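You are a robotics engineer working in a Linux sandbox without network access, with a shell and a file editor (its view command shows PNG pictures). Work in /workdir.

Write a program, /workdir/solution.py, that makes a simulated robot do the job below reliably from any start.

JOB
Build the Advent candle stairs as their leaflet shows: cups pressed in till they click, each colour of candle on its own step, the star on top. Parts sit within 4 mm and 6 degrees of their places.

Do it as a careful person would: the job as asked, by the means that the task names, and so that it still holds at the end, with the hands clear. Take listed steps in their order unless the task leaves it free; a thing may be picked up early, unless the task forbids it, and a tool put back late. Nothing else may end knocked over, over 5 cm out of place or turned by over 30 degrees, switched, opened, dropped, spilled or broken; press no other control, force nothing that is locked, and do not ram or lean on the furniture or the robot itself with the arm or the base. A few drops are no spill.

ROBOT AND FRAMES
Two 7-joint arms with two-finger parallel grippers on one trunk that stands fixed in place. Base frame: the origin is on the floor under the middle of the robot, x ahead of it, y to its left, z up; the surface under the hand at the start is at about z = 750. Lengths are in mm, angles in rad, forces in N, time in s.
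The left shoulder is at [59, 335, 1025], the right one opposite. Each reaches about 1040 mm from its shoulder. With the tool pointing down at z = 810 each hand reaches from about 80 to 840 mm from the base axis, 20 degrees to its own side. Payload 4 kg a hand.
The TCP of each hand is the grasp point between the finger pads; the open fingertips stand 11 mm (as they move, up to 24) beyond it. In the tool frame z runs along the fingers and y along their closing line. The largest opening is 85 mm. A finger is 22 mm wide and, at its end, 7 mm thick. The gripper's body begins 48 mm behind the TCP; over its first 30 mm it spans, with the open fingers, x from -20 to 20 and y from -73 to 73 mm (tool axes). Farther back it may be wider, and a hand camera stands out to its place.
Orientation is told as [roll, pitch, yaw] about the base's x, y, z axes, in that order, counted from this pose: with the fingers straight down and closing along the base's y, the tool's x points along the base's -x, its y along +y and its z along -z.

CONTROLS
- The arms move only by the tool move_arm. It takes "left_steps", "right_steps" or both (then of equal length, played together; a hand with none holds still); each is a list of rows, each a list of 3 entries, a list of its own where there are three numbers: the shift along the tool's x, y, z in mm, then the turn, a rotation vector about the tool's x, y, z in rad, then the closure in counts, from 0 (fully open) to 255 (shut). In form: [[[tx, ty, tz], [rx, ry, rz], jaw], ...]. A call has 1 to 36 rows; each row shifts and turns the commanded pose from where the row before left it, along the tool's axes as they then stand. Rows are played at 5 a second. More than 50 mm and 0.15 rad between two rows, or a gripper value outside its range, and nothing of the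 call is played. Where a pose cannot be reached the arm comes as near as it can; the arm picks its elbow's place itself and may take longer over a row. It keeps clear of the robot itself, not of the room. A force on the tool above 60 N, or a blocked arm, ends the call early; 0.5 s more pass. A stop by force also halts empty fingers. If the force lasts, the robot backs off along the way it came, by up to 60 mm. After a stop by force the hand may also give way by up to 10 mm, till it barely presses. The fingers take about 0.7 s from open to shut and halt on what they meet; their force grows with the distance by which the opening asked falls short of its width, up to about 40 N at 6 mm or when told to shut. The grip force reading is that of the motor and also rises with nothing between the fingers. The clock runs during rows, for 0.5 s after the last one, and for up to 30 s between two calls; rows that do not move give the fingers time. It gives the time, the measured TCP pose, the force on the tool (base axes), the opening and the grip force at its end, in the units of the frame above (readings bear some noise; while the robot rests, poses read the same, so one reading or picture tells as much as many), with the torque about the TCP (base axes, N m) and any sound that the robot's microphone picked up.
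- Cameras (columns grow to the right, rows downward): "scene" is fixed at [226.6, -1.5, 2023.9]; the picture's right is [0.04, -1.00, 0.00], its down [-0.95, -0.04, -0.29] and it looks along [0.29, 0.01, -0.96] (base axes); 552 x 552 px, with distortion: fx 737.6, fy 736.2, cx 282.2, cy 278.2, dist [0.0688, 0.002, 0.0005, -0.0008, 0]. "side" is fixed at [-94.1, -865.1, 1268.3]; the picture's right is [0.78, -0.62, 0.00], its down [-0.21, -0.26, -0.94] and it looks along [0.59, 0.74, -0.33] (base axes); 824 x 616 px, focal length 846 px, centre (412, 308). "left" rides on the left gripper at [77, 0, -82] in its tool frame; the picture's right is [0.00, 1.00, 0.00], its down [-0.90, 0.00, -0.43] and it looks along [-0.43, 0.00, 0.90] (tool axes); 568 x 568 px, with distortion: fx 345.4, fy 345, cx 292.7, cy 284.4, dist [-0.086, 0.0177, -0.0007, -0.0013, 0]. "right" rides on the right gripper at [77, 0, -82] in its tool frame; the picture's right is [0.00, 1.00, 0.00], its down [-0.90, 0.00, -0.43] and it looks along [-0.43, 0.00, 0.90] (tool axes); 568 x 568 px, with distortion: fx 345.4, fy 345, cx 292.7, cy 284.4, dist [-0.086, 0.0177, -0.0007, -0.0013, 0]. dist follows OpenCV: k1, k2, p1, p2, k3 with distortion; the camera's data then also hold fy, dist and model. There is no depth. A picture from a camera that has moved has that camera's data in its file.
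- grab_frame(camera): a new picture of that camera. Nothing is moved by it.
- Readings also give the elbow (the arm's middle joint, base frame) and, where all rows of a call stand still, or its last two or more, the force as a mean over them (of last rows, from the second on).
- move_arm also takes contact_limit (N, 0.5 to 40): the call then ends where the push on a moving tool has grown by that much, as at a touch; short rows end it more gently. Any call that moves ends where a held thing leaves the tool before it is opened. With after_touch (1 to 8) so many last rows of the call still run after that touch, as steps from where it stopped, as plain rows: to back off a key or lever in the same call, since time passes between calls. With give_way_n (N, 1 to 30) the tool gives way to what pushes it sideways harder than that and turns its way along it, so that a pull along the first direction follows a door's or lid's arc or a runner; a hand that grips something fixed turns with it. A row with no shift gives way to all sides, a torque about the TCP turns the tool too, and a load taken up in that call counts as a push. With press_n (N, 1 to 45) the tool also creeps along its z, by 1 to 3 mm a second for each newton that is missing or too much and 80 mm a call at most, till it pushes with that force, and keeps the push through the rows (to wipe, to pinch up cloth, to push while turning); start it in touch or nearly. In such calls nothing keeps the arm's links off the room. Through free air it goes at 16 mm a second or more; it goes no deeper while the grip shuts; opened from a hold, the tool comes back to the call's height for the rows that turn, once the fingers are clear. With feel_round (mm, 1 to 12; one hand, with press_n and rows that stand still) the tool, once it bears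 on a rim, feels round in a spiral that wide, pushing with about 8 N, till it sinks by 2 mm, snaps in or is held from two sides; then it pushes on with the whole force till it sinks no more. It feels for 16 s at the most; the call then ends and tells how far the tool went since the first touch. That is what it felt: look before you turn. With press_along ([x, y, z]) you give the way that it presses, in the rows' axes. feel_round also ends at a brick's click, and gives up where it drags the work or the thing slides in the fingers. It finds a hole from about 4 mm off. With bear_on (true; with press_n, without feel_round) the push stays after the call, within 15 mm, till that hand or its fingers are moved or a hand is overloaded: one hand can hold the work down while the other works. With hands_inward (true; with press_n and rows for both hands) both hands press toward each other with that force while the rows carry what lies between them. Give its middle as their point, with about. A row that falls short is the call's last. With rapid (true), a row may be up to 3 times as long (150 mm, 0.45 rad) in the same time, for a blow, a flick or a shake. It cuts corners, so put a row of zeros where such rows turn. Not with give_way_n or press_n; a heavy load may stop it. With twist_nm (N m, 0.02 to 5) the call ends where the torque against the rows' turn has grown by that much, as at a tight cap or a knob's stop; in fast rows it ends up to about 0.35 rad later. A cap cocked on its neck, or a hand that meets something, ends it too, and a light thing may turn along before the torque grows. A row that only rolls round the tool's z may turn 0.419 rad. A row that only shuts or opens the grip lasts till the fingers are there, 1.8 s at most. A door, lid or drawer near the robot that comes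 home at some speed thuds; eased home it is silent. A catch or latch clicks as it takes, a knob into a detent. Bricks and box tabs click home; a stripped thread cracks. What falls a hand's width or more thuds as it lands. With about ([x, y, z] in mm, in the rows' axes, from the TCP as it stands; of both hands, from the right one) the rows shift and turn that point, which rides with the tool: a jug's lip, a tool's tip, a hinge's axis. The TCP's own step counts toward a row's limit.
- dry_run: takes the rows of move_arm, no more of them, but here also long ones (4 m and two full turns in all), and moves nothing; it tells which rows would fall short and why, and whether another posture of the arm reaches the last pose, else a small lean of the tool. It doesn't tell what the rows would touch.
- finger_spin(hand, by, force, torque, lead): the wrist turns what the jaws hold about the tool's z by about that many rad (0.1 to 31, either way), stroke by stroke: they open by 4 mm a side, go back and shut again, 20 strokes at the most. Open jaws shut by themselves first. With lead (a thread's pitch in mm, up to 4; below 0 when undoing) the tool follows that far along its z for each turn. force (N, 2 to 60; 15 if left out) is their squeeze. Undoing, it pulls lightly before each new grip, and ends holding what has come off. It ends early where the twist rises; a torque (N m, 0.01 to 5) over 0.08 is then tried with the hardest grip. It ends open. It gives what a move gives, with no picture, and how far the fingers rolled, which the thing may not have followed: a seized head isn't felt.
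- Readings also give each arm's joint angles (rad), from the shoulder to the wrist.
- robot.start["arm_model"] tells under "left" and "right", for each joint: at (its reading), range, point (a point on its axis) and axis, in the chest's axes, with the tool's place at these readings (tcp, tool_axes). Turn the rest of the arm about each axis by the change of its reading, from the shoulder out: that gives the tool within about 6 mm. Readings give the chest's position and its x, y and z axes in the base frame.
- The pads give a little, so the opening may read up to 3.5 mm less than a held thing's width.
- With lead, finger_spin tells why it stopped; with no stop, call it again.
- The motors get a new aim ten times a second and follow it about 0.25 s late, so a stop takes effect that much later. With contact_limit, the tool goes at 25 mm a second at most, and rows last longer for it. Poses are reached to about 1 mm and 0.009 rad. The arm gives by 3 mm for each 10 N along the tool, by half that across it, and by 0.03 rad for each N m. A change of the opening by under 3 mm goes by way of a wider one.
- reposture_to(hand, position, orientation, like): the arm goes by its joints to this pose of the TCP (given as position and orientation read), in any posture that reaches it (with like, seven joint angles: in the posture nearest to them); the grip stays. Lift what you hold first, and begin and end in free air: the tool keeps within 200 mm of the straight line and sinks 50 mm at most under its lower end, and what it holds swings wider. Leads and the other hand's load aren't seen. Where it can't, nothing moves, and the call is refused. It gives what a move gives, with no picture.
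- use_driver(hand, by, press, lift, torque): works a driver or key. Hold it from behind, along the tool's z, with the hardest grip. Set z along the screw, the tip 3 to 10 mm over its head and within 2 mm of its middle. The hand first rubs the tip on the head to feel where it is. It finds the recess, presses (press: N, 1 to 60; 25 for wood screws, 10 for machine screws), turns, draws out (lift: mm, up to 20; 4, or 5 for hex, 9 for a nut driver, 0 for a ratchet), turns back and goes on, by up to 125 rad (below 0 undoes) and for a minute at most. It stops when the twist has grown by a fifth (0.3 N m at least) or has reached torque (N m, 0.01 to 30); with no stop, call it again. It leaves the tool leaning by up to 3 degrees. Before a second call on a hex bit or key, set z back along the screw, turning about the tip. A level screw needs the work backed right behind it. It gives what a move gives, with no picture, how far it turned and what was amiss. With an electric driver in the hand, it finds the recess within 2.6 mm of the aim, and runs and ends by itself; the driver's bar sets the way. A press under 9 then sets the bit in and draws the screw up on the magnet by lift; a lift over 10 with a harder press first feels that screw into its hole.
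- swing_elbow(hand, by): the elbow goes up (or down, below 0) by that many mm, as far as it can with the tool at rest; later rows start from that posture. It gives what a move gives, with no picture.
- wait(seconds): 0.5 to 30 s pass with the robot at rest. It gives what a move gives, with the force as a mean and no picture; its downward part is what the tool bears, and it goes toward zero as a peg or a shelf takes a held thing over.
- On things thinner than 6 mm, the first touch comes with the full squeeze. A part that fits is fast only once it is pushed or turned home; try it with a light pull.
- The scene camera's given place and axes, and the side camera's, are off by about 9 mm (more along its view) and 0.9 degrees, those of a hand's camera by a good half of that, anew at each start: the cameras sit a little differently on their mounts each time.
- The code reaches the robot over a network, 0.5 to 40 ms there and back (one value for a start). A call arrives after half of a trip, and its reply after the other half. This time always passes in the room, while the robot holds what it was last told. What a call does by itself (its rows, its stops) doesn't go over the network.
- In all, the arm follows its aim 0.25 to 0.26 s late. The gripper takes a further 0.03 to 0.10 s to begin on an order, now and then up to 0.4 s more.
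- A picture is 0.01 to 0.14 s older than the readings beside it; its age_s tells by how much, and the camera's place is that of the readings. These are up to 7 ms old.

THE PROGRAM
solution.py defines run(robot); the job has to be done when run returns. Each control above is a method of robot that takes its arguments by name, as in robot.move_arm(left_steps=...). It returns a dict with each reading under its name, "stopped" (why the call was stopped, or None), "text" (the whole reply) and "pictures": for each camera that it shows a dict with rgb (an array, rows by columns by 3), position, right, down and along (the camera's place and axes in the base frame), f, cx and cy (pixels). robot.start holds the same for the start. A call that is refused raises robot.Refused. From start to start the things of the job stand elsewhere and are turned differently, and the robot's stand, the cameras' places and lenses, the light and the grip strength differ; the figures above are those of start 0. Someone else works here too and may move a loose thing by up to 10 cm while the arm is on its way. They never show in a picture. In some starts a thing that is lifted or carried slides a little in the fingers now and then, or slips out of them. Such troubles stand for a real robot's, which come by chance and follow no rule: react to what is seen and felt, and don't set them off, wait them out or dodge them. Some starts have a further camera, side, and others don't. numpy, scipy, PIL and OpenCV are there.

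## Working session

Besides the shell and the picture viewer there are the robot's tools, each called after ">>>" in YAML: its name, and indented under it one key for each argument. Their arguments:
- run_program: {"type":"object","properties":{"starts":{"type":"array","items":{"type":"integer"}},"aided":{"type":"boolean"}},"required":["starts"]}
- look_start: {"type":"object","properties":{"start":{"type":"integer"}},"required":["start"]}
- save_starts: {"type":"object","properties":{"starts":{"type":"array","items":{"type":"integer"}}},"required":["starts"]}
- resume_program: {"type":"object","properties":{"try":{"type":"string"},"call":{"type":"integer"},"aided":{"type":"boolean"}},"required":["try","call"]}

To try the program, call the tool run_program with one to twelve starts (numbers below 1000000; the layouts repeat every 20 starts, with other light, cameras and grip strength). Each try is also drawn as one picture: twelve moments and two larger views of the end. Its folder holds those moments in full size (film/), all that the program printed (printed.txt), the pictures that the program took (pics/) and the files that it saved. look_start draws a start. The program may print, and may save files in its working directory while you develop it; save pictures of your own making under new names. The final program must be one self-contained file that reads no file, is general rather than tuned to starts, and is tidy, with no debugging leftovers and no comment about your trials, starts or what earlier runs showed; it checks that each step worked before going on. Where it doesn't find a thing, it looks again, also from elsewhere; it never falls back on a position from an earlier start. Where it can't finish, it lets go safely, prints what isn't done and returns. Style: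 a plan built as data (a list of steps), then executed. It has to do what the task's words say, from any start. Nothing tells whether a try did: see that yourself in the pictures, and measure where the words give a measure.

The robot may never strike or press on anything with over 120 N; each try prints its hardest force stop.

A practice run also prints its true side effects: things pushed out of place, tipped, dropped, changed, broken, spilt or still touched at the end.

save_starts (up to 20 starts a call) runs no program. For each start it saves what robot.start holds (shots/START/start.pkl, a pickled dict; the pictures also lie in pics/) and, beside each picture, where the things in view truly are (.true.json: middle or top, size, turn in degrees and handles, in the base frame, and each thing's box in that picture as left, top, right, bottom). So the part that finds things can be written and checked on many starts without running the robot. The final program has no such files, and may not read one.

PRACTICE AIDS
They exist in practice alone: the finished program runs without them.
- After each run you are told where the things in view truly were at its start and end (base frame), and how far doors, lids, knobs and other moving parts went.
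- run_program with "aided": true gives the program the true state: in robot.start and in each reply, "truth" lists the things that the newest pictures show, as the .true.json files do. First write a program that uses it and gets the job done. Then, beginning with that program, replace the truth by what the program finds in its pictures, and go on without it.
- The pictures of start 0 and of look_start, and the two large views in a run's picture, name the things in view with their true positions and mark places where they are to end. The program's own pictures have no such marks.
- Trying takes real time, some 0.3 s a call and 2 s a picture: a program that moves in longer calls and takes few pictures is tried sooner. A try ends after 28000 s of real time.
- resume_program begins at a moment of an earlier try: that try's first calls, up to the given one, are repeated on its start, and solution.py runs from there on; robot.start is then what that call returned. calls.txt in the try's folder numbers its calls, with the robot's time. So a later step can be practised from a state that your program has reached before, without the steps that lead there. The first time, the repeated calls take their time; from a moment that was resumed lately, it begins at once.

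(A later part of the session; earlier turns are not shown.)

>>> run_program:
  starts: [74,91,94,96,98,99]
  aided: true

```text
start 74: the program ran to its end; ended at 3744 s after 1473 calls; force stops 0; side effects: none; picture: runs/021_start74/film.png
truly, at the start (base frame, mm): stepped holder middle [544.0, 39.0, 786.0], turned 113.0 degrees; advent candle middle [464.0, 246.0, 808.0], turned 71.0 degrees; advent candle middle [519.0, -211.0, 808.0], turned 94.0 degrees; advent candle middle [412.0, 264.0, 808.0], turned 71.0 degrees; advent candle middle [516.0, 228.0, 808.0], turned 71.0 degrees; wooden star middle [439.0, -216.0, 808.0], turned -86.0 degrees; candle cup middle [356.0, -129.0, 768.0], turned 120.0 degrees; candle cup middle [419.0, -120.0, 768.0], turned -4.0 degrees; candle cup middle [545.0, -122.0, 768.0], turned 4.0 degrees; candle cup middle [478.0, -136.0, 768.0], turned 92.0 degrees; candle block middle [464.0, 246.0, 765.0], turned -109.0 degrees; star block middle [479.0, -214.0, 765.0], turned -86.0 degrees; cup block middle [410.0, 20.0, 761.0], turned -90.0 degrees; mould seal middle [540.0, -390.0, 770.0], turned 90.0 degrees; lower mould half middle [440.0, -430.0, 770.0], turned 90.0 degrees; seal rest middle [540.0, -390.0, 761.0], turned 90.0 degrees
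truly, at the end (base frame, mm): stepped holder middle [545.0, 39.0, 786.0], turned 113.0 degrees; advent candle middle [583.0, -50.0, 828.0], turned 68.0 degrees; advent candle middle [563.0, -5.0, 840.0], turned 98.0 degrees; advent candle middle [545.0, 38.0, 852.0], turned 77.0 degrees; advent candle middle [526.0, 83.0, 864.0], turned 69.0 degrees; wooden star middle [423.0, -217.0, 814.0], turned -86.0 degrees; candle cup middle [526.0, 83.0, 816.0], turned 113.0 degrees; candle cup middle [545.0, 39.0, 804.0], turned 3.0 degrees; candle cup middle [582.0, -49.0, 780.0], turned -4.0 degrees; candle cup middle [563.0, -5.0, 792.0], turned 114.0 degrees; upper mould half middle [420.0, -550.0, 774.0], turned 90.0 degrees; wick pin middle [580.0, -679.0, 807.0], turned 90.0 degrees; brown carton right bottom flap middle [410.0, 690.0, 754.0], turned to -0.0 degrees (shut 90.0, open 0.0); brown carton back bottom flap middle [406.0, 720.0, 761.0], turned to 0.0 degrees (shut 90.0, open 0.0); lower mould half middle [440.0, -430.0, 770.0], turned 90.0 degrees; red tape gun middle [508.0, 487.0, 779.0], turned 5.0 degrees
truly, parts that move: brown carton right bottom flap turns from 90 (shut) to 0 (open) degrees: -0 at the start, -0 to -0 on the way, -0 at the end; brown carton back bottom flap turns from 90 (shut) to 0 (open) degrees: 0 at the start, 0 to 0 on the way, 0 at the end; brown carton right wall turns from 90 (shut) to 0 (open) degrees: 2 at the start, 2 to 2 on the way, 2 at the end; brown carton back wall turns from 90 (shut) to 0 (open) degrees: 178 at the start, 178 to 178 on the way, 178 at the end; brown carton right top flap turns from 90 (shut) to 0 (open) degrees: -0 at the start, -0 to -0 on the way, -0 at the end; brown carton back top flap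 turns from 90 (shut) to 0 (open) degrees: 0 at the start, 0 to 0 on the way, 0 at the end
star on step 5: the star has slipped out of the left hand
star on step 5: what is needed for the star on step 5 is not in view
star on step 5: what is needed for the star on step 5 is not in view
star on step 5: what is needed for the star on step 5 is not in view
star on step 5: the hand met something on its way to the star
star on step 5: what is needed for the star on step 5 is not in view
star on step 5: what is needed for the star on step 5 is not in view
star on step 5: what is needed for the star on step 5 is not in view
star on step 5: what is needed for the star on step 5 is not in view
star on step 5: what is needed for the star on step 5 is not in view
star on step 5: what is needed for the star on step 5 is not in view
star on step 5: what is needed for the star on step 5 is not in view
star on step 5: what is needed for the star on step 5 is not in view
.py", line 2000, in _cap
    if j.count.count(step) > 12: raise RuntimeError('too many surveys')
                                 ^^^^^^^^^^^^^^^^^^^^^^^^^^^^^^^^^^^^^^
RuntimeError: too many surveys

start 91: the program ran to its end; ended at 884 s after 507 calls; force stops 0; side effects: none; picture: runs/021_start91/film.png
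truly, at the start (base frame, mm): stepped holder middle [542.0, -15.0, 786.0], turned 105.0 degrees; advent candle middle [435.0, 221.0, 808.0], turned 77.0 degrees; advent candle middle [467.0, -247.0, 808.0], turned 105.0 degrees; advent candle middle [382.0, 233.0, 808.0], turned 77.0 degrees; advent candle middle [489.0, 208.0, 808.0], turned 77.0 degrees; wooden star middle [390.0, -268.0, 808.0], turned -75.0 degrees; candle cup middle [362.0, 105.0, 766.0], turned -129.0 degrees; candle cup middle [300.0, 11.0, 768.0], turned -67.0 degrees; candle cup middle [433.0, -17.0, 768.0], turned 168.0 degrees; candle cup middle [564.0, -222.0, 768.0], turned -128.0 degrees; candle block middle [435.0, 221.0, 765.0], turned -103.0 degrees; star block middle [429.0, -257.0, 765.0], turned -75.0 degrees; red tape gun middle [458.0, 437.0, 779.0], turned 5.0 degrees; cup block middle [360.0, -30.0, 761.0], turned -90.0 degrees; candle stairs leaflet middle [781.0, -119.0, 883.0], turned -89.0 degrees; mould seal middle [490.0, -440.0, 770.0], turned 90.0 degrees
truly, at the end (base frame, mm): stepped holder middle [542.0, -14.0, 786.0], turned 105.0 degrees; advent candle middle [568.0, -107.0, 828.0], turned 45.0 degrees; advent candle middle [554.0, -60.0, 840.0], turned 105.0 degrees; advent candle middle [543.0, -15.0, 852.0], turned 75.0 degrees; advent candle middle [530.0, 32.0, 864.0], turned 75.0 degrees; wooden star middle [517.0, 78.0, 850.0], turned -75.0 degrees; candle cup middle [530.0, 32.0, 816.0], turned 56.0 degrees; candle cup middle [542.0, -14.0, 804.0], turned -129.0 degrees; candle cup middle [555.0, -61.0, 792.0], turned 73.0 degrees; candle cup middle [567.0, -107.0, 780.0], turned -134.0 degrees; upper mould half middle [370.0, -600.0, 774.0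], turned 90.0 degrees; wick pin middle [530.0, -729.0, 807.0], turned 90.0 degrees; brown carton back bottom flap middle [356.0, 670.0, 761.0], turned to 0.0 degrees (shut 90.0, open 0.0); brown carton right bottom flap middle [360.0, 640.0, 754.0], turned to -0.0 degrees (shut 90.0, open 0.0); lower mould half middle [390.0, -480.0, 770.0], turned 90.0 degrees; brown carton back wall middle [440.0, 670.0, 761.0], turned to 178.0 degrees (shut 90.0, open 0.0)
truly, parts that move: brown carton back bottom flap turns from 90 (shut) to 0 (open) degrees: 0 at the start, 0 to 0 on the way, 0 at the end; brown carton right bottom flap turns from 90 (shut) to 0 (open) degrees: -0 at the start, -0 to -0 on the way, -0 at the end; brown carton back wall turns from 90 (shut) to 0 (open) degrees: 178 at the start, 178 to 178 on the way, 178 at the end; brown carton right wall turns from 90 (shut) to 0 (open) degrees: 2 at the start, 2 to 2 on the way, 2 at the end
cup on step 1: the cup has slipped out of the right hand
cup on step 2: the cup is not where it was seen
cup on step 2: the cup has slipped out of the right hand
star on step 5: the star has slipped out of the right hand
The candle stairs are built.

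start 94: the program ran to its end; ended at 565 s after 369 calls; force stops 0; side effects: none; picture: runs/021_start94/film.png
truly, at the start (base frame, mm): stepped holder middle [544.0, 39.0, 786.0], turned 113.0 degrees; advent candle middle [464.0, 246.0, 808.0], turned 71.0 degrees; advent candle middle [519.0, -211.0, 808.0], turned 94.0 degrees; advent candle middle [412.0, 264.0, 808.0], turned 71.0 degrees; advent candle middle [516.0, 228.0, 808.0], turned 71.0 degrees; wooden star middle [439.0, -216.0, 808.0], turned -86.0 degrees; candle cup middle [356.0, -129.0, 768.0], turned 120.0 degrees; candle cup middle [419.0, -120.0, 768.0], turned -4.0 degrees; candle cup middle [545.0, -122.0, 768.0], turned 4.0 degrees; candle cup middle [478.0, -136.0, 768.0], turned 92.0 degrees; candle block middle [464.0, 246.0, 765.0], turned -109.0 degrees; star block middle [479.0, -214.0, 765.0], turned -86.0 degrees; mould seal middle [540.0, -390.0, 770.0], turned 90.0 degrees; seal rest middle [540.0, -390.0, 761.0], turned 90.0 degrees; cup block middle [410.0, 20.0, 761.0], turned -90.0 degrees; lower mould half middle [440.0, -430.0, 770.0], turned 90.0 degrees
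truly, at the end (base frame, mm): stepped holder middle [544.0, 39.0, 786.0], turned 113.0 degrees; advent candle middle [581.0, -49.0, 828.0], turned 68.0 degrees; advent candle middle [562.0, -6.0, 840.0], turned 98.0 degrees; advent candle middle [544.0, 38.0, 852.0], turned 67.0 degrees; advent candle middle [525.0, 83.0, 864.0], turned 68.0 degrees; wooden star middle [507.0, 127.0, 850.0], turned -67.0 degrees; candle cup middle [525.0, 83.0, 816.0], turned 127.0 degrees; candle cup middle [544.0, 39.0, 804.0], turned 4.0 degrees; candle cup middle [581.0, -50.0, 780.0], turned -4.0 degrees; candle cup middle [562.0, -6.0, 792.0], turned 115.0 degrees; upper mould half middle [420.0, -550.0, 774.0], turned 90.0 degrees; wick pin middle [580.0, -679.0, 807.0], turned 90.0 degrees; brown carton right bottom flap middle [410.0, 690.0, 754.0], turned to -0.0 degrees (shut 90.0, open 0.0); brown carton back bottom flap middle [406.0, 720.0, 761.0], turned to 0.0 degrees (shut 90.0, open 0.0); lower mould half middle [440.0, -430.0, 770.0], turned 90.0 degrees; red tape gun middle [508.0, 487.0, 779.0], turned 5.0 degrees
truly, parts that move: brown carton right bottom flap turns from 90 (shut) to 0 (open) degrees: -0 at the start, -0 to -0 on the way, -0 at the end; brown carton back bottom flap turns from 90 (shut) to 0 (open) degrees: 0 at the start, 0 to 0 on the way, 0 at the end; brown carton right wall turns from 90 (shut) to 0 (open) degrees: 2 at the start, 2 to 2 on the way, 2 at the end; brown carton back wall turns from 90 (shut) to 0 (open) degrees: 178 at the start, 178 to 178 on the way, 178 at the end
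star on step 5: the star has slipped out of the left hand
The candle stairs are built.

start 96: the program ran to its end; ended at 789 s after 466 calls; force stops 0; side effects: none; picture: runs/021_start96/film.png
truly, at the start (base frame, mm): stepped holder middle [550.0, -38.0, 786.0], turned 102.0 degrees; advent candle middle [491.0, 244.0, 808.0], turned 59.0 degrees; advent candle middle [462.0, -278.0, 808.0], turned 88.0 degrees; advent candle middle [444.0, 272.0, 808.0], turned 59.0 degrees; advent candle middle [539.0, 216.0, 808.0], turned 59.0 degrees; wooden star middle [382.0, -276.0, 808.0], turned -92.0 degrees; candle cup middle [295.0, -63.0, 768.0], turned -69.0 degrees; candle cup middle [438.0, -118.0, 768.0], turned -176.0 degrees; candle cup middle [557.0, -277.0, 768.0], turned -89.0 degrees; candle cup middle [435.0, 87.0, 768.0], turned -97.0 degrees; star block middle [422.0, -277.0, 765.0], turned -92.0 degrees; mould seal middle [490.0, -440.0, 770.0], turned 90.0 degrees; seal rest middle [490.0, -440.0, 761.0], turned 90.0 degrees; lower mould half middle [390.0, -480.0, 770.0], turned 90.0 degrees; candle block middle [491.0, 244.0, 765.0], turned -121.0 degrees; upper mould half middle [370.0, -600.0, 774.0], turned 90.0 degrees
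truly, at the end (base frame, mm): stepped holder middle [550.0, -38.0, 786.0], turned 102.0 degrees; advent candle middle [570.0, -132.0, 828.0], turned 42.0 degrees; advent candle middle [560.0, -85.0, 840.0], turned 87.0 degrees; advent candle middle [550.0, -39.0, 852.0], turned 57.0 degrees; advent candle middle [540.0, 8.0, 864.0], turned 57.0 degrees; wooden star middle [530.0, 56.0, 850.0], turned 102.0 degrees; candle cup middle [550.0, -38.0, 804.0], turned -116.0 degrees; candle cup middle [560.0, -85.0, 792.0], turned -179.0 degrees; candle cup middle [570.0, -132.0, 780.0], turned -92.0 degrees; candle cup middle [540.0, 9.0, 816.0], turned -101.0 degrees; upper mould half middle [370.0, -600.0, 774.0], turned 90.0 degrees; wick pin middle [530.0, -729.0, 807.0], turned 90.0 degrees; lower mould half middle [390.0, -480.0, 770.0], turned 90.0 degrees; red tape gun middle [458.0, 437.0, 779.0], turned 5.0 degrees; brown carton right top flap middle [520.0, 640.0, 754.0], turned to -0.0 degrees (shut 90.0, open 0.0); brown carton back top flap middle [524.0, 670.0, 761.0], turned to 0.0 degrees (shut 90.0, open 0.0)
truly, parts that move: brown carton back wall turns from 90 (shut) to 0 (open) degrees: 178 at the start, 178 to 178 on the way, 178 at the end; brown carton right wall turns from 90 (shut) to 0 (open) degrees: 2 at the start, 2 to 2 on the way, 2 at the end; brown carton right top flap turns from 90 (shut) to 0 (open) degrees: -0 at the start, -0 to -0 on the way, -0 at the end; brown carton back top flap turns from 90 (shut) to 0 (open) degrees: 0 at the start, 0 to 0 on the way, 0 at the end; brown carton back bottom flap turns from 90 (shut) to 0 (open) degrees: 0 at the start, 0 to 0 on the way, 0 at the end; brown carton right bottom flap turns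 from 90 (shut) to 0 (open) degrees: -0 at the start, -0 to -0 on the way, -0 at the end
cup on step 2: the cup is not where it was seen
star on step 5: the star has slipped out of the right hand
The candle stairs are built.

start 98: the program ran to its end; ended at 720 s after 423 calls; force stops 0; side effects: none; picture: runs/021_start98/film.png
truly, at the start (base frame, mm): stepped holder middle [548.0, 5.0, 786.0], turned -78.0 degrees; advent candle middle [364.0, 226.0, 808.0], turned 82.0 degrees; advent candle middle [597.0, -250.0, 808.0], turned 71.0 degrees; advent candle middle [309.0, 234.0, 808.0], turned 82.0 degrees; advent candle middle [418.0, 218.0, 808.0], turned 82.0 degrees; wooden star middle [522.0, -224.0, 808.0], turned -109.0 degrees; candle cup middle [359.0, -84.0, 766.0], turned 163.0 degrees; candle cup middle [609.0, 177.0, 768.0], turned 147.0 degrees; candle cup middle [300.0, 22.0, 768.0], turned -28.0 degrees; candle cup middle [447.0, 8.0, 768.0], turned 90.0 degrees; candle block middle [364.0, 226.0, 765.0], turned -98.0 degrees; cup block middle [364.0, 48.0, 761.0], turned -91.0 degrees; star block middle [560.0, -237.0, 765.0], turned -109.0 degrees; candle stairs leaflet middle [754.0, 112.0, 883.0], turned -90.0 degrees; mould seal middle [490.0, -390.0, 770.0], turned 90.0 degrees; seal rest middle [490.0, -390.0, 761.0], turned 90.0 degrees
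truly, at the end (base frame, mm): stepped holder middle [548.0, 6.0, 786.0], turned -78.0 degrees; advent candle middle [529.0, 100.0, 828.0], turned 88.0 degrees; advent candle middle [538.0, 52.0, 840.0], turned 72.0 degrees; advent candle middle [549.0, 6.0, 852.0], turned 132.0 degrees; advent candle middle [558.0, -42.0, 864.0], turned 87.0 degrees; wooden star middle [569.0, -88.0, 850.0], turned -78.0 degrees; candle cup middle [558.0, -41.0, 816.0], turned 179.0 degrees; candle cup middle [528.0, 99.0, 780.0], turned 144.0 degrees; candle cup middle [538.0, 52.0, 792.0], turned -91.0 degrees; candle cup middle [548.0, 6.0, 804.0], turned 87.0 degrees; wick pin middle [530.0, -679.0, 807.0], turned 90.0 degrees; upper mould half middle [370.0, -550.0, 774.0], turned 90.0 degrees; red tape gun middle [458.0, 487.0, 779.0], turned 5.0 degrees; brown carton right bottom flap middle [360.0, 690.0, 754.0], turned to -0.0 degrees (shut 90.0, open 0.0); brown carton back bottom flap middle [356.0, 720.0, 761.0], turned to 0.0 degrees (shut 90.0, open 0.0); brown carton right wall middle [440.0, 690.0, 754.0], turned to 2.0 degrees (shut 90.0, open 0.0)
truly, parts that move: brown carton right bottom flap turns from 90 (shut) to 0 (open) degrees: -0 at the start, -0 to -0 on the way, -0 at the end; brown carton back bottom flap turns from 90 (shut) to 0 (open) degrees: 0 at the start, 0 to 0 on the way, 0 at the end; brown carton right wall turns from 90 (shut) to 0 (open) degrees: 2 at the start, 2 to 2 on the way, 2 at the end; brown carton back wall turns from 90 (shut) to 0 (open) degrees: 178 at the start, 178 to 178 on the way, 178 at the end; brown carton right top flap turns from 90 (shut) to 0 (open) degrees: -0 at the start, -0 to -0 on the way, -0 at the end
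star on step 5: the star has slipped out of the right hand
The candle stairs are built.

start 99: the program ran to its end; ended at 593 s after 369 calls; force stops 0; side effects: none; picture: runs/021_start99/film.png
truly, at the start (base frame, mm): stepped holder middle [564.0, 15.0, 786.0], turned -99.0 degrees; advent candle middle [456.0, 219.0, 808.0], turned 114.0 degrees; advent candle middle [642.0, -206.0, 808.0], turned 83.0 degrees; advent candle middle [406.0, 197.0, 808.0], turned 114.0 degrees; advent candle middle [507.0, 241.0, 808.0], turned 114.0 degrees; wooden star middle [563.0, -196.0, 808.0], turned -97.0 degrees; candle cup middle [478.0, -94.0, 768.0], turned -179.0 degrees; candle cup middle [465.0, -302.0, 768.0], turned 178.0 degrees; candle cup middle [469.0, 121.0, 768.0], turned -5.0 degrees; candle cup middle [485.0, -244.0, 768.0], turned 95.0 degrees; cup block middle [410.0, -30.0, 761.0], turned -90.0 degrees; candle block middle [456.0, 219.0, 765.0], turned -66.0 degrees; star block middle [602.0, -201.0, 765.0], turned -97.0 degrees; mould seal middle [540.0, -440.0, 770.0], turned 90.0 degrees; red tape gun middle [508.0, 437.0, 779.0], turned 5.0 degrees; seal rest middle [540.0, -440.0, 761.0], turned 90.0 degrees
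truly, at the end (base frame, mm): stepped holder middle [563.0, 15.0, 786.0], turned -98.0 degrees; advent candle middle [576.0, 110.0, 828.0], turned 112.0 degrees; advent candle middle [569.0, 63.0, 840.0], turned 82.0 degrees; advent candle middle [563.0, 14.0, 852.0], turned 112.0 degrees; advent candle middle [556.0, -33.0, 864.0], turned 111.0 degrees; wooden star middle [550.0, -81.0, 850.0], turned -98.0 degrees; candle cup middle [570.0, 62.0, 792.0], turned -128.0 degrees; candle cup middle [556.0, -33.0, 816.0], turned -175.0 degrees; candle cup middle [577.0, 110.0, 780.0], turned 2.0 degrees; candle cup middle [563.0, 15.0, 804.0], turned 103.0 degrees; upper mould half middle [420.0, -600.0, 774.0], turned 90.0 degrees; brown carton back bottom flap middle [406.0, 670.0, 761.0], turned to 0.0 degrees (shut 90.0, open 0.0); brown carton right bottom flap middle [410.0, 640.0, 754.0], turned to -0.0 degrees (shut 90.0, open 0.0); lower mould half middle [440.0, -480.0, 770.0], turned 90.0 degrees; wick pin middle [580.0, -729.0, 807.0], turned 90.0 degrees; brown carton back wall middle [490.0, 670.0, 761.0], turned to 178.0 degrees (shut 90.0, open 0.0)
truly, parts that move: brown carton back bottom flap turns from 90 (shut) to 0 (open) degrees: 0 at the start, 0 to 0 on the way, 0 at the end; brown carton right bottom flap turns from 90 (shut) to 0 (open) degrees: -0 at the start, -0 to -0 on the way, -0 at the end; brown carton back wall turns from 90 (shut) to 0 (open) degrees: 178 at the start, 178 to 178 on the way, 178 at the end; brown carton right wall turns from 90 (shut) to 0 (open) degrees: 2 at the start, 2 to 2 on the way, 2 at the end
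star on step 5: the star has slipped out of the right hand
The candle stairs are built.
```

```bash
cd /workdir; ls; ls src my | head -80; wc -l src/*.py; cat my/build.sh
```

```text
__pycache__
my
pics
runs
shots
solution.py
src
start0
my:
base.py
build.sh
cal.pkl
dev.py
drop.py
e1.py
e2.py
e3.py
e4.py
e5.py
ed.py
final_v1.py
final_v2.py
lg.sh
lr.sh
mkres.py
mont.py
moved.py
off.py
r11_016_start63.pkl
r11_016_start75.pkl
resume.py
sc74.pkl
scenes0.png
scenes1.png
scenes2.png
scenes3.png
scenes4.png
sheet.py
show.py
src_v1
src_v2
t.png
t.py
t0.py
t10.py
t11.py
t12.py
t13.py
t2.png
t2.py
t9.py
which.py

src:
a_geom.py
b_view.py
c_find.py
d_scene.py
e_arm.py
f_plan.py
g_job.py
  332 src/a_geom.py
  279 src/b_view.py
  294 src/c_find.py
  139 src/d_scene.py
  176 src/e_arm.py
  243 src/f_plan.py
  464 src/g_job.py
 1927 total
#!/bin/bash
cd /workdir
if [ "$1" = final ]; then cat src/*.py > solution.py; else cat src/*.py my/dev.py ${@:2} > solution.py; fi
python3 -m py_compile solution.py && wc -l solution.py
```

```bash
cd /workdir; ls runs | tail -30; tail -60 runs/021_start74/log.txt | cut -c1-200
```

```text
017_start129
017_start130
017_start131
018_start132
018_start133
018_start134
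018_start135
018_start136
018_start137
018_start138
018_start139
018_start140
018_start141
018_start148
018_start150
019_start84
019_start86
019_start88
019_start90
019_start91
019_start93
020_start88
020_start91
020_start97
021_start74
021_start91
021_start94
021_start96
021_start98
021_start99
[1603.5]      cup ('holder', 0) t0 0.53; cup ('holder', 1) t0 0.56; cup ('holder', 2) t0 0.53; cup ('holder', 3) t0 0.58; red ('holder', 0) t1 0.73; yellow ('holder', 1) t1 0.72; green ('holder', 2) t
[1656.7] READ 14 views to #172 cpu 49.7 leaflets 3 {'holder': ([544.0, 39.0], 0.71), 'star block': ([480.0, -214.0], 0.6), 'candle block': ([464.0, 246.0], 0.77), 'cup block': ([410.0, 20.0], 0.81)}
[1656.7]      cup ('holder', 0) t0 0.56; cup ('holder', 1) t0 0.58; cup ('holder', 2) t0 0.56; cup ('holder', 3) t0 0.59; red ('holder', 0) t1 0.72; yellow ('holder', 1) t1 0.71; green ('holder', 2) t
[1837.4] PRINT star on step 5: what is needed for the star on step 5 is not in view
[1896.7] READ 6 views to #190 cpu 28.5 leaflets 3 {'holder': ([544.0, 39.0], 0.72), 'star block': ([480.0, -214.0], 0.69), 'candle block': ([464.0, 246.0], 0.75), 'cup block': ([410.0, 20.0], 0.79)}
[1896.7]      cup ('holder', 0) t0 0.56; cup ('holder', 1) t0 0.61; cup ('holder', 2) t0 0.59; cup ('holder', 3) t0 0.56; red ('holder', 0) t1 0.73; yellow ('holder', 1) t1 0.73; green ('holder', 2) t
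[1955.6] READ 14 views to #198 cpu 28.7 leaflets 3 {'holder': ([545.0, 39.0], 0.74), 'star block': ([480.0, -214.0], 0.65), 'candle block': ([464.0, 246.0], 0.76), 'cup block': ([410.0, 20.0], 0.79)}
[1955.6]      cup ('holder', 0) t0 0.58; cup ('holder', 1) t0 0.58; cup ('holder', 2) t0 0.60; cup ('holder', 3) t0 0.59; red ('holder', 0) t1 0.71; yellow ('holder', 1) t1 0.70; green ('holder', 2) t
[2110.5] PRINT star on step 5: what is needed for the star on step 5 is not in view
[2169.3] READ 6 views to #216 cpu 26.9 leaflets 3 {'holder': ([544.0, 39.0], 0.72), 'star block': ([480.0, -214.0], 0.68), 'candle block': ([464.0, 246.0], 0.74), 'cup block': ([410.0, 20.0], 0.73)}
[2169.3]      cup ('holder', 0) t0 0.58; cup ('holder', 1) t0 0.61; cup ('holder', 2) t0 0.62; cup ('holder', 3) t0 0.59; red ('holder', 0) t1 0.70; yellow ('holder', 1) t1 0.73; green ('holder', 2) t
[2226.7] READ 14 views to #224 cpu 25.7 leaflets 3 {'holder': ([544.0, 39.0], 0.72), 'star block': ([480.0, -214.0], 0.63), 'candle block': ([464.0, 246.0], 0.73), 'cup block': ([410.0, 20.0], 0.75)}
[2226.7]      cup ('holder', 0) t0 0.59; cup ('holder', 1) t0 0.61; cup ('holder', 2) t0 0.61; cup ('holder', 3) t0 0.60; red ('holder', 0) t1 0.69; yellow ('holder', 1) t1 0.71; green ('holder', 2) t
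[2389.3] PRINT star on step 5: what is needed for the star on step 5 is not in view
[2451.2] READ 6 views to #242 cpu 26.8 leaflets 3 {'holder': ([544.0, 39.0], 0.71), 'star block': ([480.0, -214.0], 0.61), 'candle block': ([464.0, 247.0], 0.82), 'cup block': ([410.0, 20.0], 0.81)}
[2451.2]      cup ('holder', 0) t0 0.53; cup ('holder', 1) t0 0.57; cup ('holder', 2) t0 0.56; cup ('holder', 3) t0 0.60; red ('holder', 0) t1 0.73; yellow ('holder', 1) t1 0.73; green ('holder', 2) t
[2507.9] READ 14 views to #250 cpu 40.7 leaflets 3 {'holder': ([545.0, 39.0], 0.72), 'star block': ([480.0, -214.0], 0.61), 'candle block': ([464.0, 246.0], 0.78), 'cup block': ([410.0, 20.0], 0.8)}
[2507.9]      cup ('holder', 0) t0 0.57; cup ('holder', 1) t0 0.57; cup ('holder', 2) t0 0.58; cup ('holder', 3) t0 0.60; red ('holder', 0) t1 0.72; yellow ('holder', 1) t1 0.71; green ('holder', 2) t
[2667.7] PRINT star on step 5: what is needed for the star on step 5 is not in view
[2723.1] READ 6 views to #268 cpu 24.1 leaflets 3 {'holder': ([544.0, 39.0], 0.71), 'star block': ([480.0, -214.0], 0.69), 'candle block': ([464.0, 246.0], 0.75), 'cup block': ([410.0, 20.0], 0.78)}
[2723.1]      cup ('holder', 0) t0 0.56; cup ('holder', 1) t0 0.60; cup ('holder', 2) t0 0.57; cup ('holder', 3) t0 0.57; red ('holder', 0) t1 0.72; yellow ('holder', 1) t1 0.74; green ('holder', 2) t
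[2777.7] READ 14 views to #276 cpu 24.3 leaflets 3 {'holder': ([545.0, 39.0], 0.73), 'star block': ([480.0, -214.0], 0.66), 'candle block': ([464.0, 246.0], 0.76), 'cup block': ([410.0, 20.0], 0.77)}
[2777.7]      cup ('holder', 0) t0 0.56; cup ('holder', 1) t0 0.58; cup ('holder', 2) t0 0.59; cup ('holder', 3) t0 0.58; red ('holder', 0) t0 0.71; yellow ('holder', 1) t1 0.68; green ('holder', 2) t
[2935.5] PRINT star on step 5: what is needed for the star on step 5 is not in view
[2991.3] READ 6 views to #294 cpu 31.0 leaflets 3 {'holder': ([544.0, 39.0], 0.72), 'star block': ([480.0, -214.0], 0.68), 'candle block': ([464.0, 246.0], 0.75), 'cup block': ([410.0, 20.0], 0.73)}
[2991.3]      cup ('holder', 0) t0 0.57; cup ('holder', 1) t0 0.61; cup ('holder', 2) t0 0.61; cup ('holder', 3) t0 0.59; red ('holder', 0) t1 0.71; yellow ('holder', 1) t1 0.72; green ('holder', 2) t
[3051.8] READ 14 views to #302 cpu 24.0 leaflets 3 {'holder': ([545.0, 39.0], 0.73), 'star block': ([480.0, -214.0], 0.64), 'candle block': ([464.0, 246.0], 0.76), 'cup block': ([410.0, 20.0], 0.76)}
[3051.8]      cup ('holder', 0) t0 0.57; cup ('holder', 1) t0 0.61; cup ('holder', 2) t0 0.60; cup ('holder', 3) t0 0.61; red ('holder', 0) t1 0.69; yellow ('holder', 1) t0 0.70; green ('holder', 2) t
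[3211.1] PRINT star on step 5: what is needed for the star on step 5 is not in view
[3269.7] READ 6 views to #320 cpu 24.9 leaflets 3 {'holder': ([544.0, 39.0], 0.7), 'star block': ([480.0, -214.0], 0.61), 'candle block': ([464.0, 246.0], 0.81), 'cup block': ([410.0, 20.0], 0.81)}
[3269.7]      cup ('holder', 0) t0 0.51; cup ('holder', 1) t0 0.57; cup ('holder', 2) t0 0.55; cup ('holder', 3) t0 0.59; red ('holder', 0) t1 0.73; yellow ('holder', 1) t1 0.72; green ('holder', 2) t
[3324.6] READ 14 views to #328 cpu 40.4 leaflets 3 {'holder': ([545.0, 39.0], 0.7), 'star block': ([480.0, -214.0], 0.61), 'candle block': ([464.0, 246.0], 0.77), 'cup block': ([410.0, 20.0], 0.8)}
[3324.6]      cup ('holder', 0) t0 0.55; cup ('holder', 1) t0 0.58; cup ('holder', 2) t0 0.56; cup ('holder', 3) t0 0.60; red ('holder', 0) t1 0.72; yellow ('holder', 1) t1 0.72; green ('holder', 2) t
[3485.7] PRINT star on step 5: what is needed for the star on step 5 is not in view
[3539.3] READ 6 views to #346 cpu 30.5 leaflets 3 {'holder': ([544.0, 39.0], 0.71), 'star block': ([480.0, -214.0], 0.69), 'candle block': ([464.0, 246.0], 0.78), 'cup block': ([410.0, 20.0], 0.8)}
[3539.3]      cup ('holder', 0) t0 0.57; cup ('holder', 1) t0 0.60; cup ('holder', 2) t0 0.60; cup ('holder', 3) t0 0.57; red ('holder', 0) t1 0.73; yellow ('holder', 1) t1 0.72; green ('holder', 2) t
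[3599.7] READ 14 views to #354 cpu 26.7 leaflets 3 {'holder': ([545.0, 39.0], 0.73), 'star block': ([480.0, -214.0], 0.65), 'candle block': ([464.0, 246.0], 0.77), 'cup block': ([410.0, 20.0], 0.79)}
[3599.7]      cup ('holder', 0) t0 0.57; cup ('holder', 1) t0 0.58; cup ('holder', 2) t0 0.60; cup ('holder', 3) t0 0.59; red ('holder', 0) t1 0.69; yellow ('holder', 1) t1 0.69; green ('holder', 2) t
[3744.2] PRINT star on step 5: what is needed for the star on step 5 is not in view
[3744.2] Traceback (most recent call last):
  File "solution.py", line 2010, in run
    _run(_Robot(robot))
    ~~~~^^^^^^^^^^^^^^^
  File "solution.py", line 1919, in run
    finished = all(job.carry_out(step) for step in PLAN)
  File "solution.py", line 1919, in <genexpr>
    finished = all(job.carry_out(step) for step in PLAN)
                   ~~~~~~~~~~~~~^^^^^^
  File "solution.py", line 1894, in carry_out
    self.survey(step)
    ~~~~~~~~~~~^^^^^^
  File "solution.py", line 1939, in g
    if before: before(self, *a, **k)
               ~~~~~~^^^^^^^^^^^^^^^
  File "solution.py", line 2000, in _cap
    if j.count.count(step) > 12: raise RuntimeError('too many surveys')
                                 ^^^^^^^^^^^^^^^^^^^^^^^^^^^^^^^^^^^^^^
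RuntimeError: too many surveys

[3744.2] END
```

```bash
cd /workdir; cat src/a_geom.py
```

```text
"""Builds the Advent candle stairs: four cups, four coloured candles, then the star.

Everything is located with the hand cameras, by fitting known shapes to the edges in the
pictures. Lengths are in mm, angles in rad, and a pose is a 4 x 4 matrix in the base frame.
"""
import copy
import itertools
from collections import Counter, namedtuple
from functools import cached_property, lru_cache

import cv2
import numpy as np
from scipy.optimize import least_squares
from scipy.spatial import ConvexHull
from scipy.spatial.transform import Rotation

# The leaflet's steps in their order: (part, colour, step of the holder counted from the lowest).
PLAN = [
    ("cup", None, 0),
    ("cup", None, 1),
    ("cup", None, 2),
    ("cup", None, 3),
    ("candle", "red", 0),
    ("candle", "yellow", 1),
    ("candle", "green", 2),
    ("candle", "blue", 3),
    ("star", None, 4),
]

TABLE = 750.0
UP = np.array([0.0, 0.0, 1.0])


# ---------------------------------------------------------------- poses

def turn(vector):
    return cv2.Rodrigues(np.asarray(vector, float))[0]


def turn_vector(matrix):
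    return Rotation.from_matrix(matrix).as_rotvec()


def pose(place=(0, 0, 0), axes=None):
    result = np.eye(4)
    result[:3, 3] = place
    if axes is not None:
        result[:3, :3] = axes
    return result


def upright(x, y, yaw=0.0, z=TABLE):
    return pose((x, y, z), turn([0, 0, yaw]))


def inverse(frame):
    return pose(-frame[:3, :3].T @ frame[:3, 3], frame[:3, :3].T)


def apply(frame, points):
    return np.asarray(points, float) @ frame[:3, :3].T + frame[:3, 3]


def shifted(frame, shift):
    return pose(frame[:3, 3] + shift, frame[:3, :3])


def nudged(frame, change, pivot=(0, 0, 0)):
    """The frame shifted by change[:3] and turned by change[3:] about pivot, in its parent's axes."""
    spin, centre = turn(change[3:]), apply(frame, pivot)
    return pose(centre + change[:3] + spin @ (frame[:3, 3] - centre), spin @ frame[:3, :3])


def unit(vectors):
    vectors = np.asarray(vectors, float)
    return vectors / (np.linalg.norm(vectors, axis=-1, keepdims=True) + 1e-12)


def angle(a, b):
    return float(np.arccos(np.clip(unit(a) @ unit(b), -1, 1)))


def swing(a, b):
    """The smallest turn that takes direction a to direction b, as a rotation vector."""
    return unit(np.cross(a, b)) * angle(a, b)


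def yaw_of(frame):
    return float(np.arctan2(frame[1, 0], frame[0, 0]))


def wrapped(value):
    return (value + np.pi) % (2 * np.pi) - np.pi


# ---------------------------------------------------------------- shapes

def box(xs, ys, zs):
    return np.array(list(itertools.product(xs, ys, zs)), float)


def ring(radius, z, count=16, x=0.0):
    around = np.arange(count) * 2 * np.pi / count
    return np.c_[x + radius * np.cos(around), radius * np.sin(around), np.full(count, float(z))]


def lathe(*profile):
    return np.vstack([ring(radius, z) for radius, z in profile])


def rectangle(x, length, width, z):
    return np.array([[x + a * length / 2, b * width / 2, z] for a, b in ((-1, -1), (1, -1), (1, 1), (-1, 1))])


def line(a, b, spacing):
    """Points along an edge, each followed by the edge's direction; the corners are left out."""
    length = np.linalg.norm(b - a)
    count = max(1, round(length / spacing))
    margin = min(0.25, 1.5 / length)
    share = margin + (1 - 2 * margin) * (np.arange(count)[:, None] + 0.5) / count
    return np.c_[a + share * (b - a), np.tile(unit(b - a), (count, 1))]


def outline(corners, spacing):
    return np.vstack([line(a, b, spacing) for a, b in zip(corners, np.roll(corners, -1, 0))])


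def prism(bottom, top, spacing):
    sides = [line(a, b, spacing) for a, b in zip(bottom, top)]
    return np.vstack([outline(bottom, spacing), outline(top, spacing)] + sides)


def circle(radius, z, count, x=0.0):
    points = ring(radius, z, count, x)
    return np.c_[points, unit(np.cross(UP, points - [x, 0, z]))]


class Shape:
    """A union of convex solids, with its sharp edges and the (radius, z) profiles of its round faces."""

    def __init__(self, solids, edges=(), profiles=()):
        self.solids = solids
        self.planes = [np.unique(ConvexHull(solid).equations.round(5), axis=0) for solid in solids]
        self.edges = np.vstack(edges) if len(edges) else np.zeros((0, 6))
        corners = np.vstack(solids)
        self.middle = (corners.min(0) + corners.max(0)) / 2
        self.radius = np.linalg.norm(corners - self.middle, axis=1).max()
        flanks, bends = [np.zeros((0, 3))], [np.zeros((0, 8))]
        for profile in profiles:
            slopes = [(r1 - r0) / (z1 - z0) for (r0, z0), (r1, z1) in zip(profile, profile[1:])]
            for start, end, slope in zip(profile, profile[1:], slopes):
                points = line(np.r_[start, 0.0], np.r_[end, 0.0], 0.8 if slope else 2.0)
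                flanks.append(np.c_[points[:, :2], np.full(len(points), slope)])
            for (radius, z), below, above in zip(profile[1:], slopes, slopes[1:]):
                bends.append(np.c_[circle(radius, z, 48), np.tile([below, above], (48, 1))])
        self.flanks, self.bends = np.vstack(flanks), np.vstack(bends)

    def contour(self, eye):
        """Edge points and directions, with the limbs of the round faces as seen from eye."""
        rays = eye - self.bends[:, :3]
        facing = (rays[:, :2] * unit(self.bends[:, :2])).sum(1)[:, None] - self.bends[:, 6:] * rays[:, 2:]
        parts = [self.edges, self.bends[facing.prod(1) < 0, :6]]
        radius, z, slope = self.flanks.T
        cosine = (radius + slope * (eye[2] - z)) / (np.hypot(eye[0], eye[1]) + 1e-9)
        radius, z, slope, cosine = (values[np.abs(cosine) < 0.98] for values in (radius, z, slope, cosine))
        for side in (-1, 1):
            around = np.arctan2(eye[1], eye[0]) + side * np.arccos(cosine)
            points = np.c_[radius * np.cos(around), radius * np.sin(around), z]
            normals = np.c_[np.cos(around), np.sin(around), -slope]
            parts.append(np.c_[points, unit(np.cross(normals, eye - points))])
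        return np.vstack(parts)

    def hides(self, points, eye, grown):
        """Which of the points the shape, grown by that much, covers when seen from eye."""
        hidden = np.zeros(len(points), bool)
        for planes in self.planes:
            near = points @ planes[:, :3].T + planes[:, 3] - grown
            far = planes[:, :3] @ eye + planes[:, 3] - grown
            with np.errstate(divide="ignore", invalid="ignore"):
                crossing = near / (near - far)
            enter = np.where(near > 0, np.where(far > 0, np.inf, crossing), 0).max(1)
            leave = np.where((near <= 0) & (far > 0), crossing, 1).min(1)
            hidden |= enter < leave
        return hidden

    def distance(self, points):
        """A lower bound of each point's distance from the shape, below zero inside it."""
        return np.min([(points @ planes[:, :3].T + planes[:, 3]).max(1) for planes in self.planes], 0)


def block_shape(length, width, height, marks):
    bottom, top = rectangle(0, length, width, 0), rectangle(0, length, width, height)
    return Shape([np.vstack([bottom, top])], [prism(bottom, top, 5)] + marks)


STEPS = [(48.0 * (index - 2), 24.0 + 12 * index) for index in range(5)]


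def holder_shape():
    solids, edges = [], [outline(rectangle(0, 240, 64, 0), 6)]
    for index, (x, z) in enumerate(STEPS):
        solids.append(box((x - 24, 120), (-32, 32), (0, z)))
        edges.append(outline(rectangle(x, 48, 64, z), 3))
        edges.append(circle(6.7, z, 12, x) if index < 4 else outline(rectangle(x, 22.4, 14.4, z), 4))
    return Shape(solids, edges)


def star_shape():
    around = np.arange(10) * np.pi / 5
    reach = np.where(np.arange(10) % 2, 14.3, 30.0)
    front, back = (np.c_[reach * np.sin(around), np.full(10, y), 58 + reach * np.cos(around)] for y in (-6, 6))
    pieces = [[k, (k + 1) % 10, (k + 5) % 10, k - 1] for k in range(0, 10, 2)] + [[1, 3, 5, 7, 9]]
    foot, neck = rectangle(0, 18, 10, 0.5), rectangle(0, 18, 10, 46)
    return Shape([np.vstack([front[piece], back[piece]]) for piece in pieces] + [np.vstack([foot - UP / 2, neck])],
                 [prism(front, back, 2.5), prism(foot, neck, 2.5)])


def leaflet_shape():
    face = np.array([[-210, 0, 0], [210, 0, 0], [210, 134, 265], [-210, 134, 265]], float)
    return Shape([np.vstack([face, box((-210, 210), (193,), (0,))])], [outline(face, 8)])


WAX = [(10, 0), (10, 86), (6.6, 95), (2, 100)]
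SHAPES = {
    "holder": holder_shape(),
    "cup block": block_shape(216, 56, 22, [circle(6.8, 22, 12, x) for x in (-78, -26, 26, 78)]),
    "candle block": block_shape(170, 60, 30, []),
    "star block": block_shape(140, 72, 30, [circle(11.5, 30, 16, 40), outline(rectangle(-40, 14, 22, 30), 4)]),
    "leaflet": leaflet_shape(),
    "cup": Shape([lathe((5, 0), (5, 13)), lathe((13, 12), (19, 14.7), (19, 16.2)), lathe((13, 14), (13, 36))],
                 [circle(5, 0, 12), circle(19, 16.2, 48), circle(19, 14.7, 24), circle(13, 16.5, 24),
                  circle(13, 36, 48), circle(11.4, 36, 32)],
                 [[(5, 0), (5, 12)], [(13, 16), (13, 36)]]),
    "candle": Shape([lathe(*WAX)], [circle(10, 0, 40)], [WAX]),
    "star": star_shape(),
}


def fingertip(opening):
    """How far the fingertips stand beyond the TCP."""
    return 24.0 - 13.0 * ((opening / 2 - 5) / 37.7) ** 2


def gripper_solids(opening, tip):
    """The fingers, their links and the palm, in the tool frame."""
    half = opening / 2
    solids = [box((-17, 17), (-22, 22), (-80, -54)), lathe((39, -72), (39, -140))]
    for side in (-1, 1):
        def link(*sections):
            return np.vstack([box((-x, x), (side * y0, side * y1), (z,)) for x, y0, y1, z in sections])
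        solids.append(link((11, half, half + 7, tip), (11, half, half + 7, tip - 38)))
        solids.append(link((8, half + 6, half + 13, tip - 12), (9, half + 2, half + 17, tip - 38)))
        solids.append(link((12, half + 1, half + 17, tip - 36), (16, half + 1, half + 31, tip - 50)))
        solids.append(link((20, half + 1, half + 31, tip - 50), (20, 5, 68, -80), (20, 5, 68, -95)))
    return solids


@lru_cache(maxsize=None)
def gripper_in_view(opening):
    """The gripper as it hides things from its camera; the bevelled fingertips hide a little less."""
    return Shape(gripper_solids(opening, fingertip(opening) - 3))


def skin(solids, spacing):
    """Points spread over the surfaces of convex solids."""
    points = []
    for solid in solids:
        for corners in solid[ConvexHull(solid).simplices]:
            count = int(np.linalg.norm(corners - np.roll(corners, 1, 0), axis=1).max() / spacing) + 1
            shares = [(a, b, count - a - b) for a in range(count + 1) for b in range(count + 1 - a)]
            points.append(np.array(shares) / count @ corners)
    points = np.vstack(solids + points)
    return points[np.unique((points / spacing).round(), axis=0, return_index=True)[1]]


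@lru_cache(maxsize=None)
def hand_skin(*openings):
    """Points on the gripper at these openings, on its camera and on the wrist, in the tool frame."""
    grippers = [gripper_solids(opening, fingertip(opening)) for opening in openings]
    fingers = [solid for solids in grippers for solid in solids[2::4]]
    camera, housing = box((40, 112), (-22, 22), (-128, -70)), box((0, 90), (-50, 50), (-190, -140))
    wrist = lathe((48, -140), (50, -360))
    return np.vstack([skin(fingers, 5), skin(grippers[-1] + [camera], 11), skin([housing, wrist], 20)])


@lru_cache(maxsize=None)
def part_skin(kind):
    return skin(SHAPES[kind].solids, 6)


class Thing:
    """A shape at a pose; seat names the socket that a part stands in."""

    def __init__(self, kind, frame, colour=None, seat=None, shape=None):
        self.kind, self.pose, self.colour, self.seat = kind, frame, colour, seat
        self.shape = shape or SHAPES[kind]

    @property
    def middle(self):
        return apply(self.pose, self.shape.middle)

    @property
    def tilt(self):
        return angle(self.pose[:3, 2], UP)

    def at(self, frame):
        return Thing(self.kind, frame, self.colour, self.seat, self.shape)

    def distance(self, points):
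        return self.shape.distance(apply(inverse(self.pose), points))


# A place for a part: the part's pose in it, in the fixture's frame, and how deep it sits.
Socket = namedtuple("Socket", "fixture kind index place depth")
SOCKETS = (
    [Socket("holder", "cup", i, (x, 0, z - 12, 0), 12) for i, (x, z) in enumerate(STEPS[:4])]
    + [Socket("holder", "candle", i, (x, 0, z + 4, 0), 20) for i, (x, z) in enumerate(STEPS[:4])]
    + [Socket("holder", "star", 4, (96, 0, 56, 0), 16)]
    + [Socket("cup block", "cup", i, (52 * i - 78, 0, 10, 0), 12) for i in range(4)]
    + [Socket("candle block", "candle", i, (55 * i - 55, 0, 8, 0), 22) for i in range(3)]
    + [Socket("star block", "candle", 0, (40, 0, 8, 0), 22)]
    + [Socket("star block", "star", 0, (-40, 0, 14, np.pi / 2), 16)]
)


def holder_socket(kind, index):
    return next(socket for socket in SOCKETS if socket[:3] == ("holder", kind, index))


def seated_pose(socket, fixture):
    x, y, z, yaw = socket.place
    return fixture.pose @ upright(x, y, yaw, z)
```

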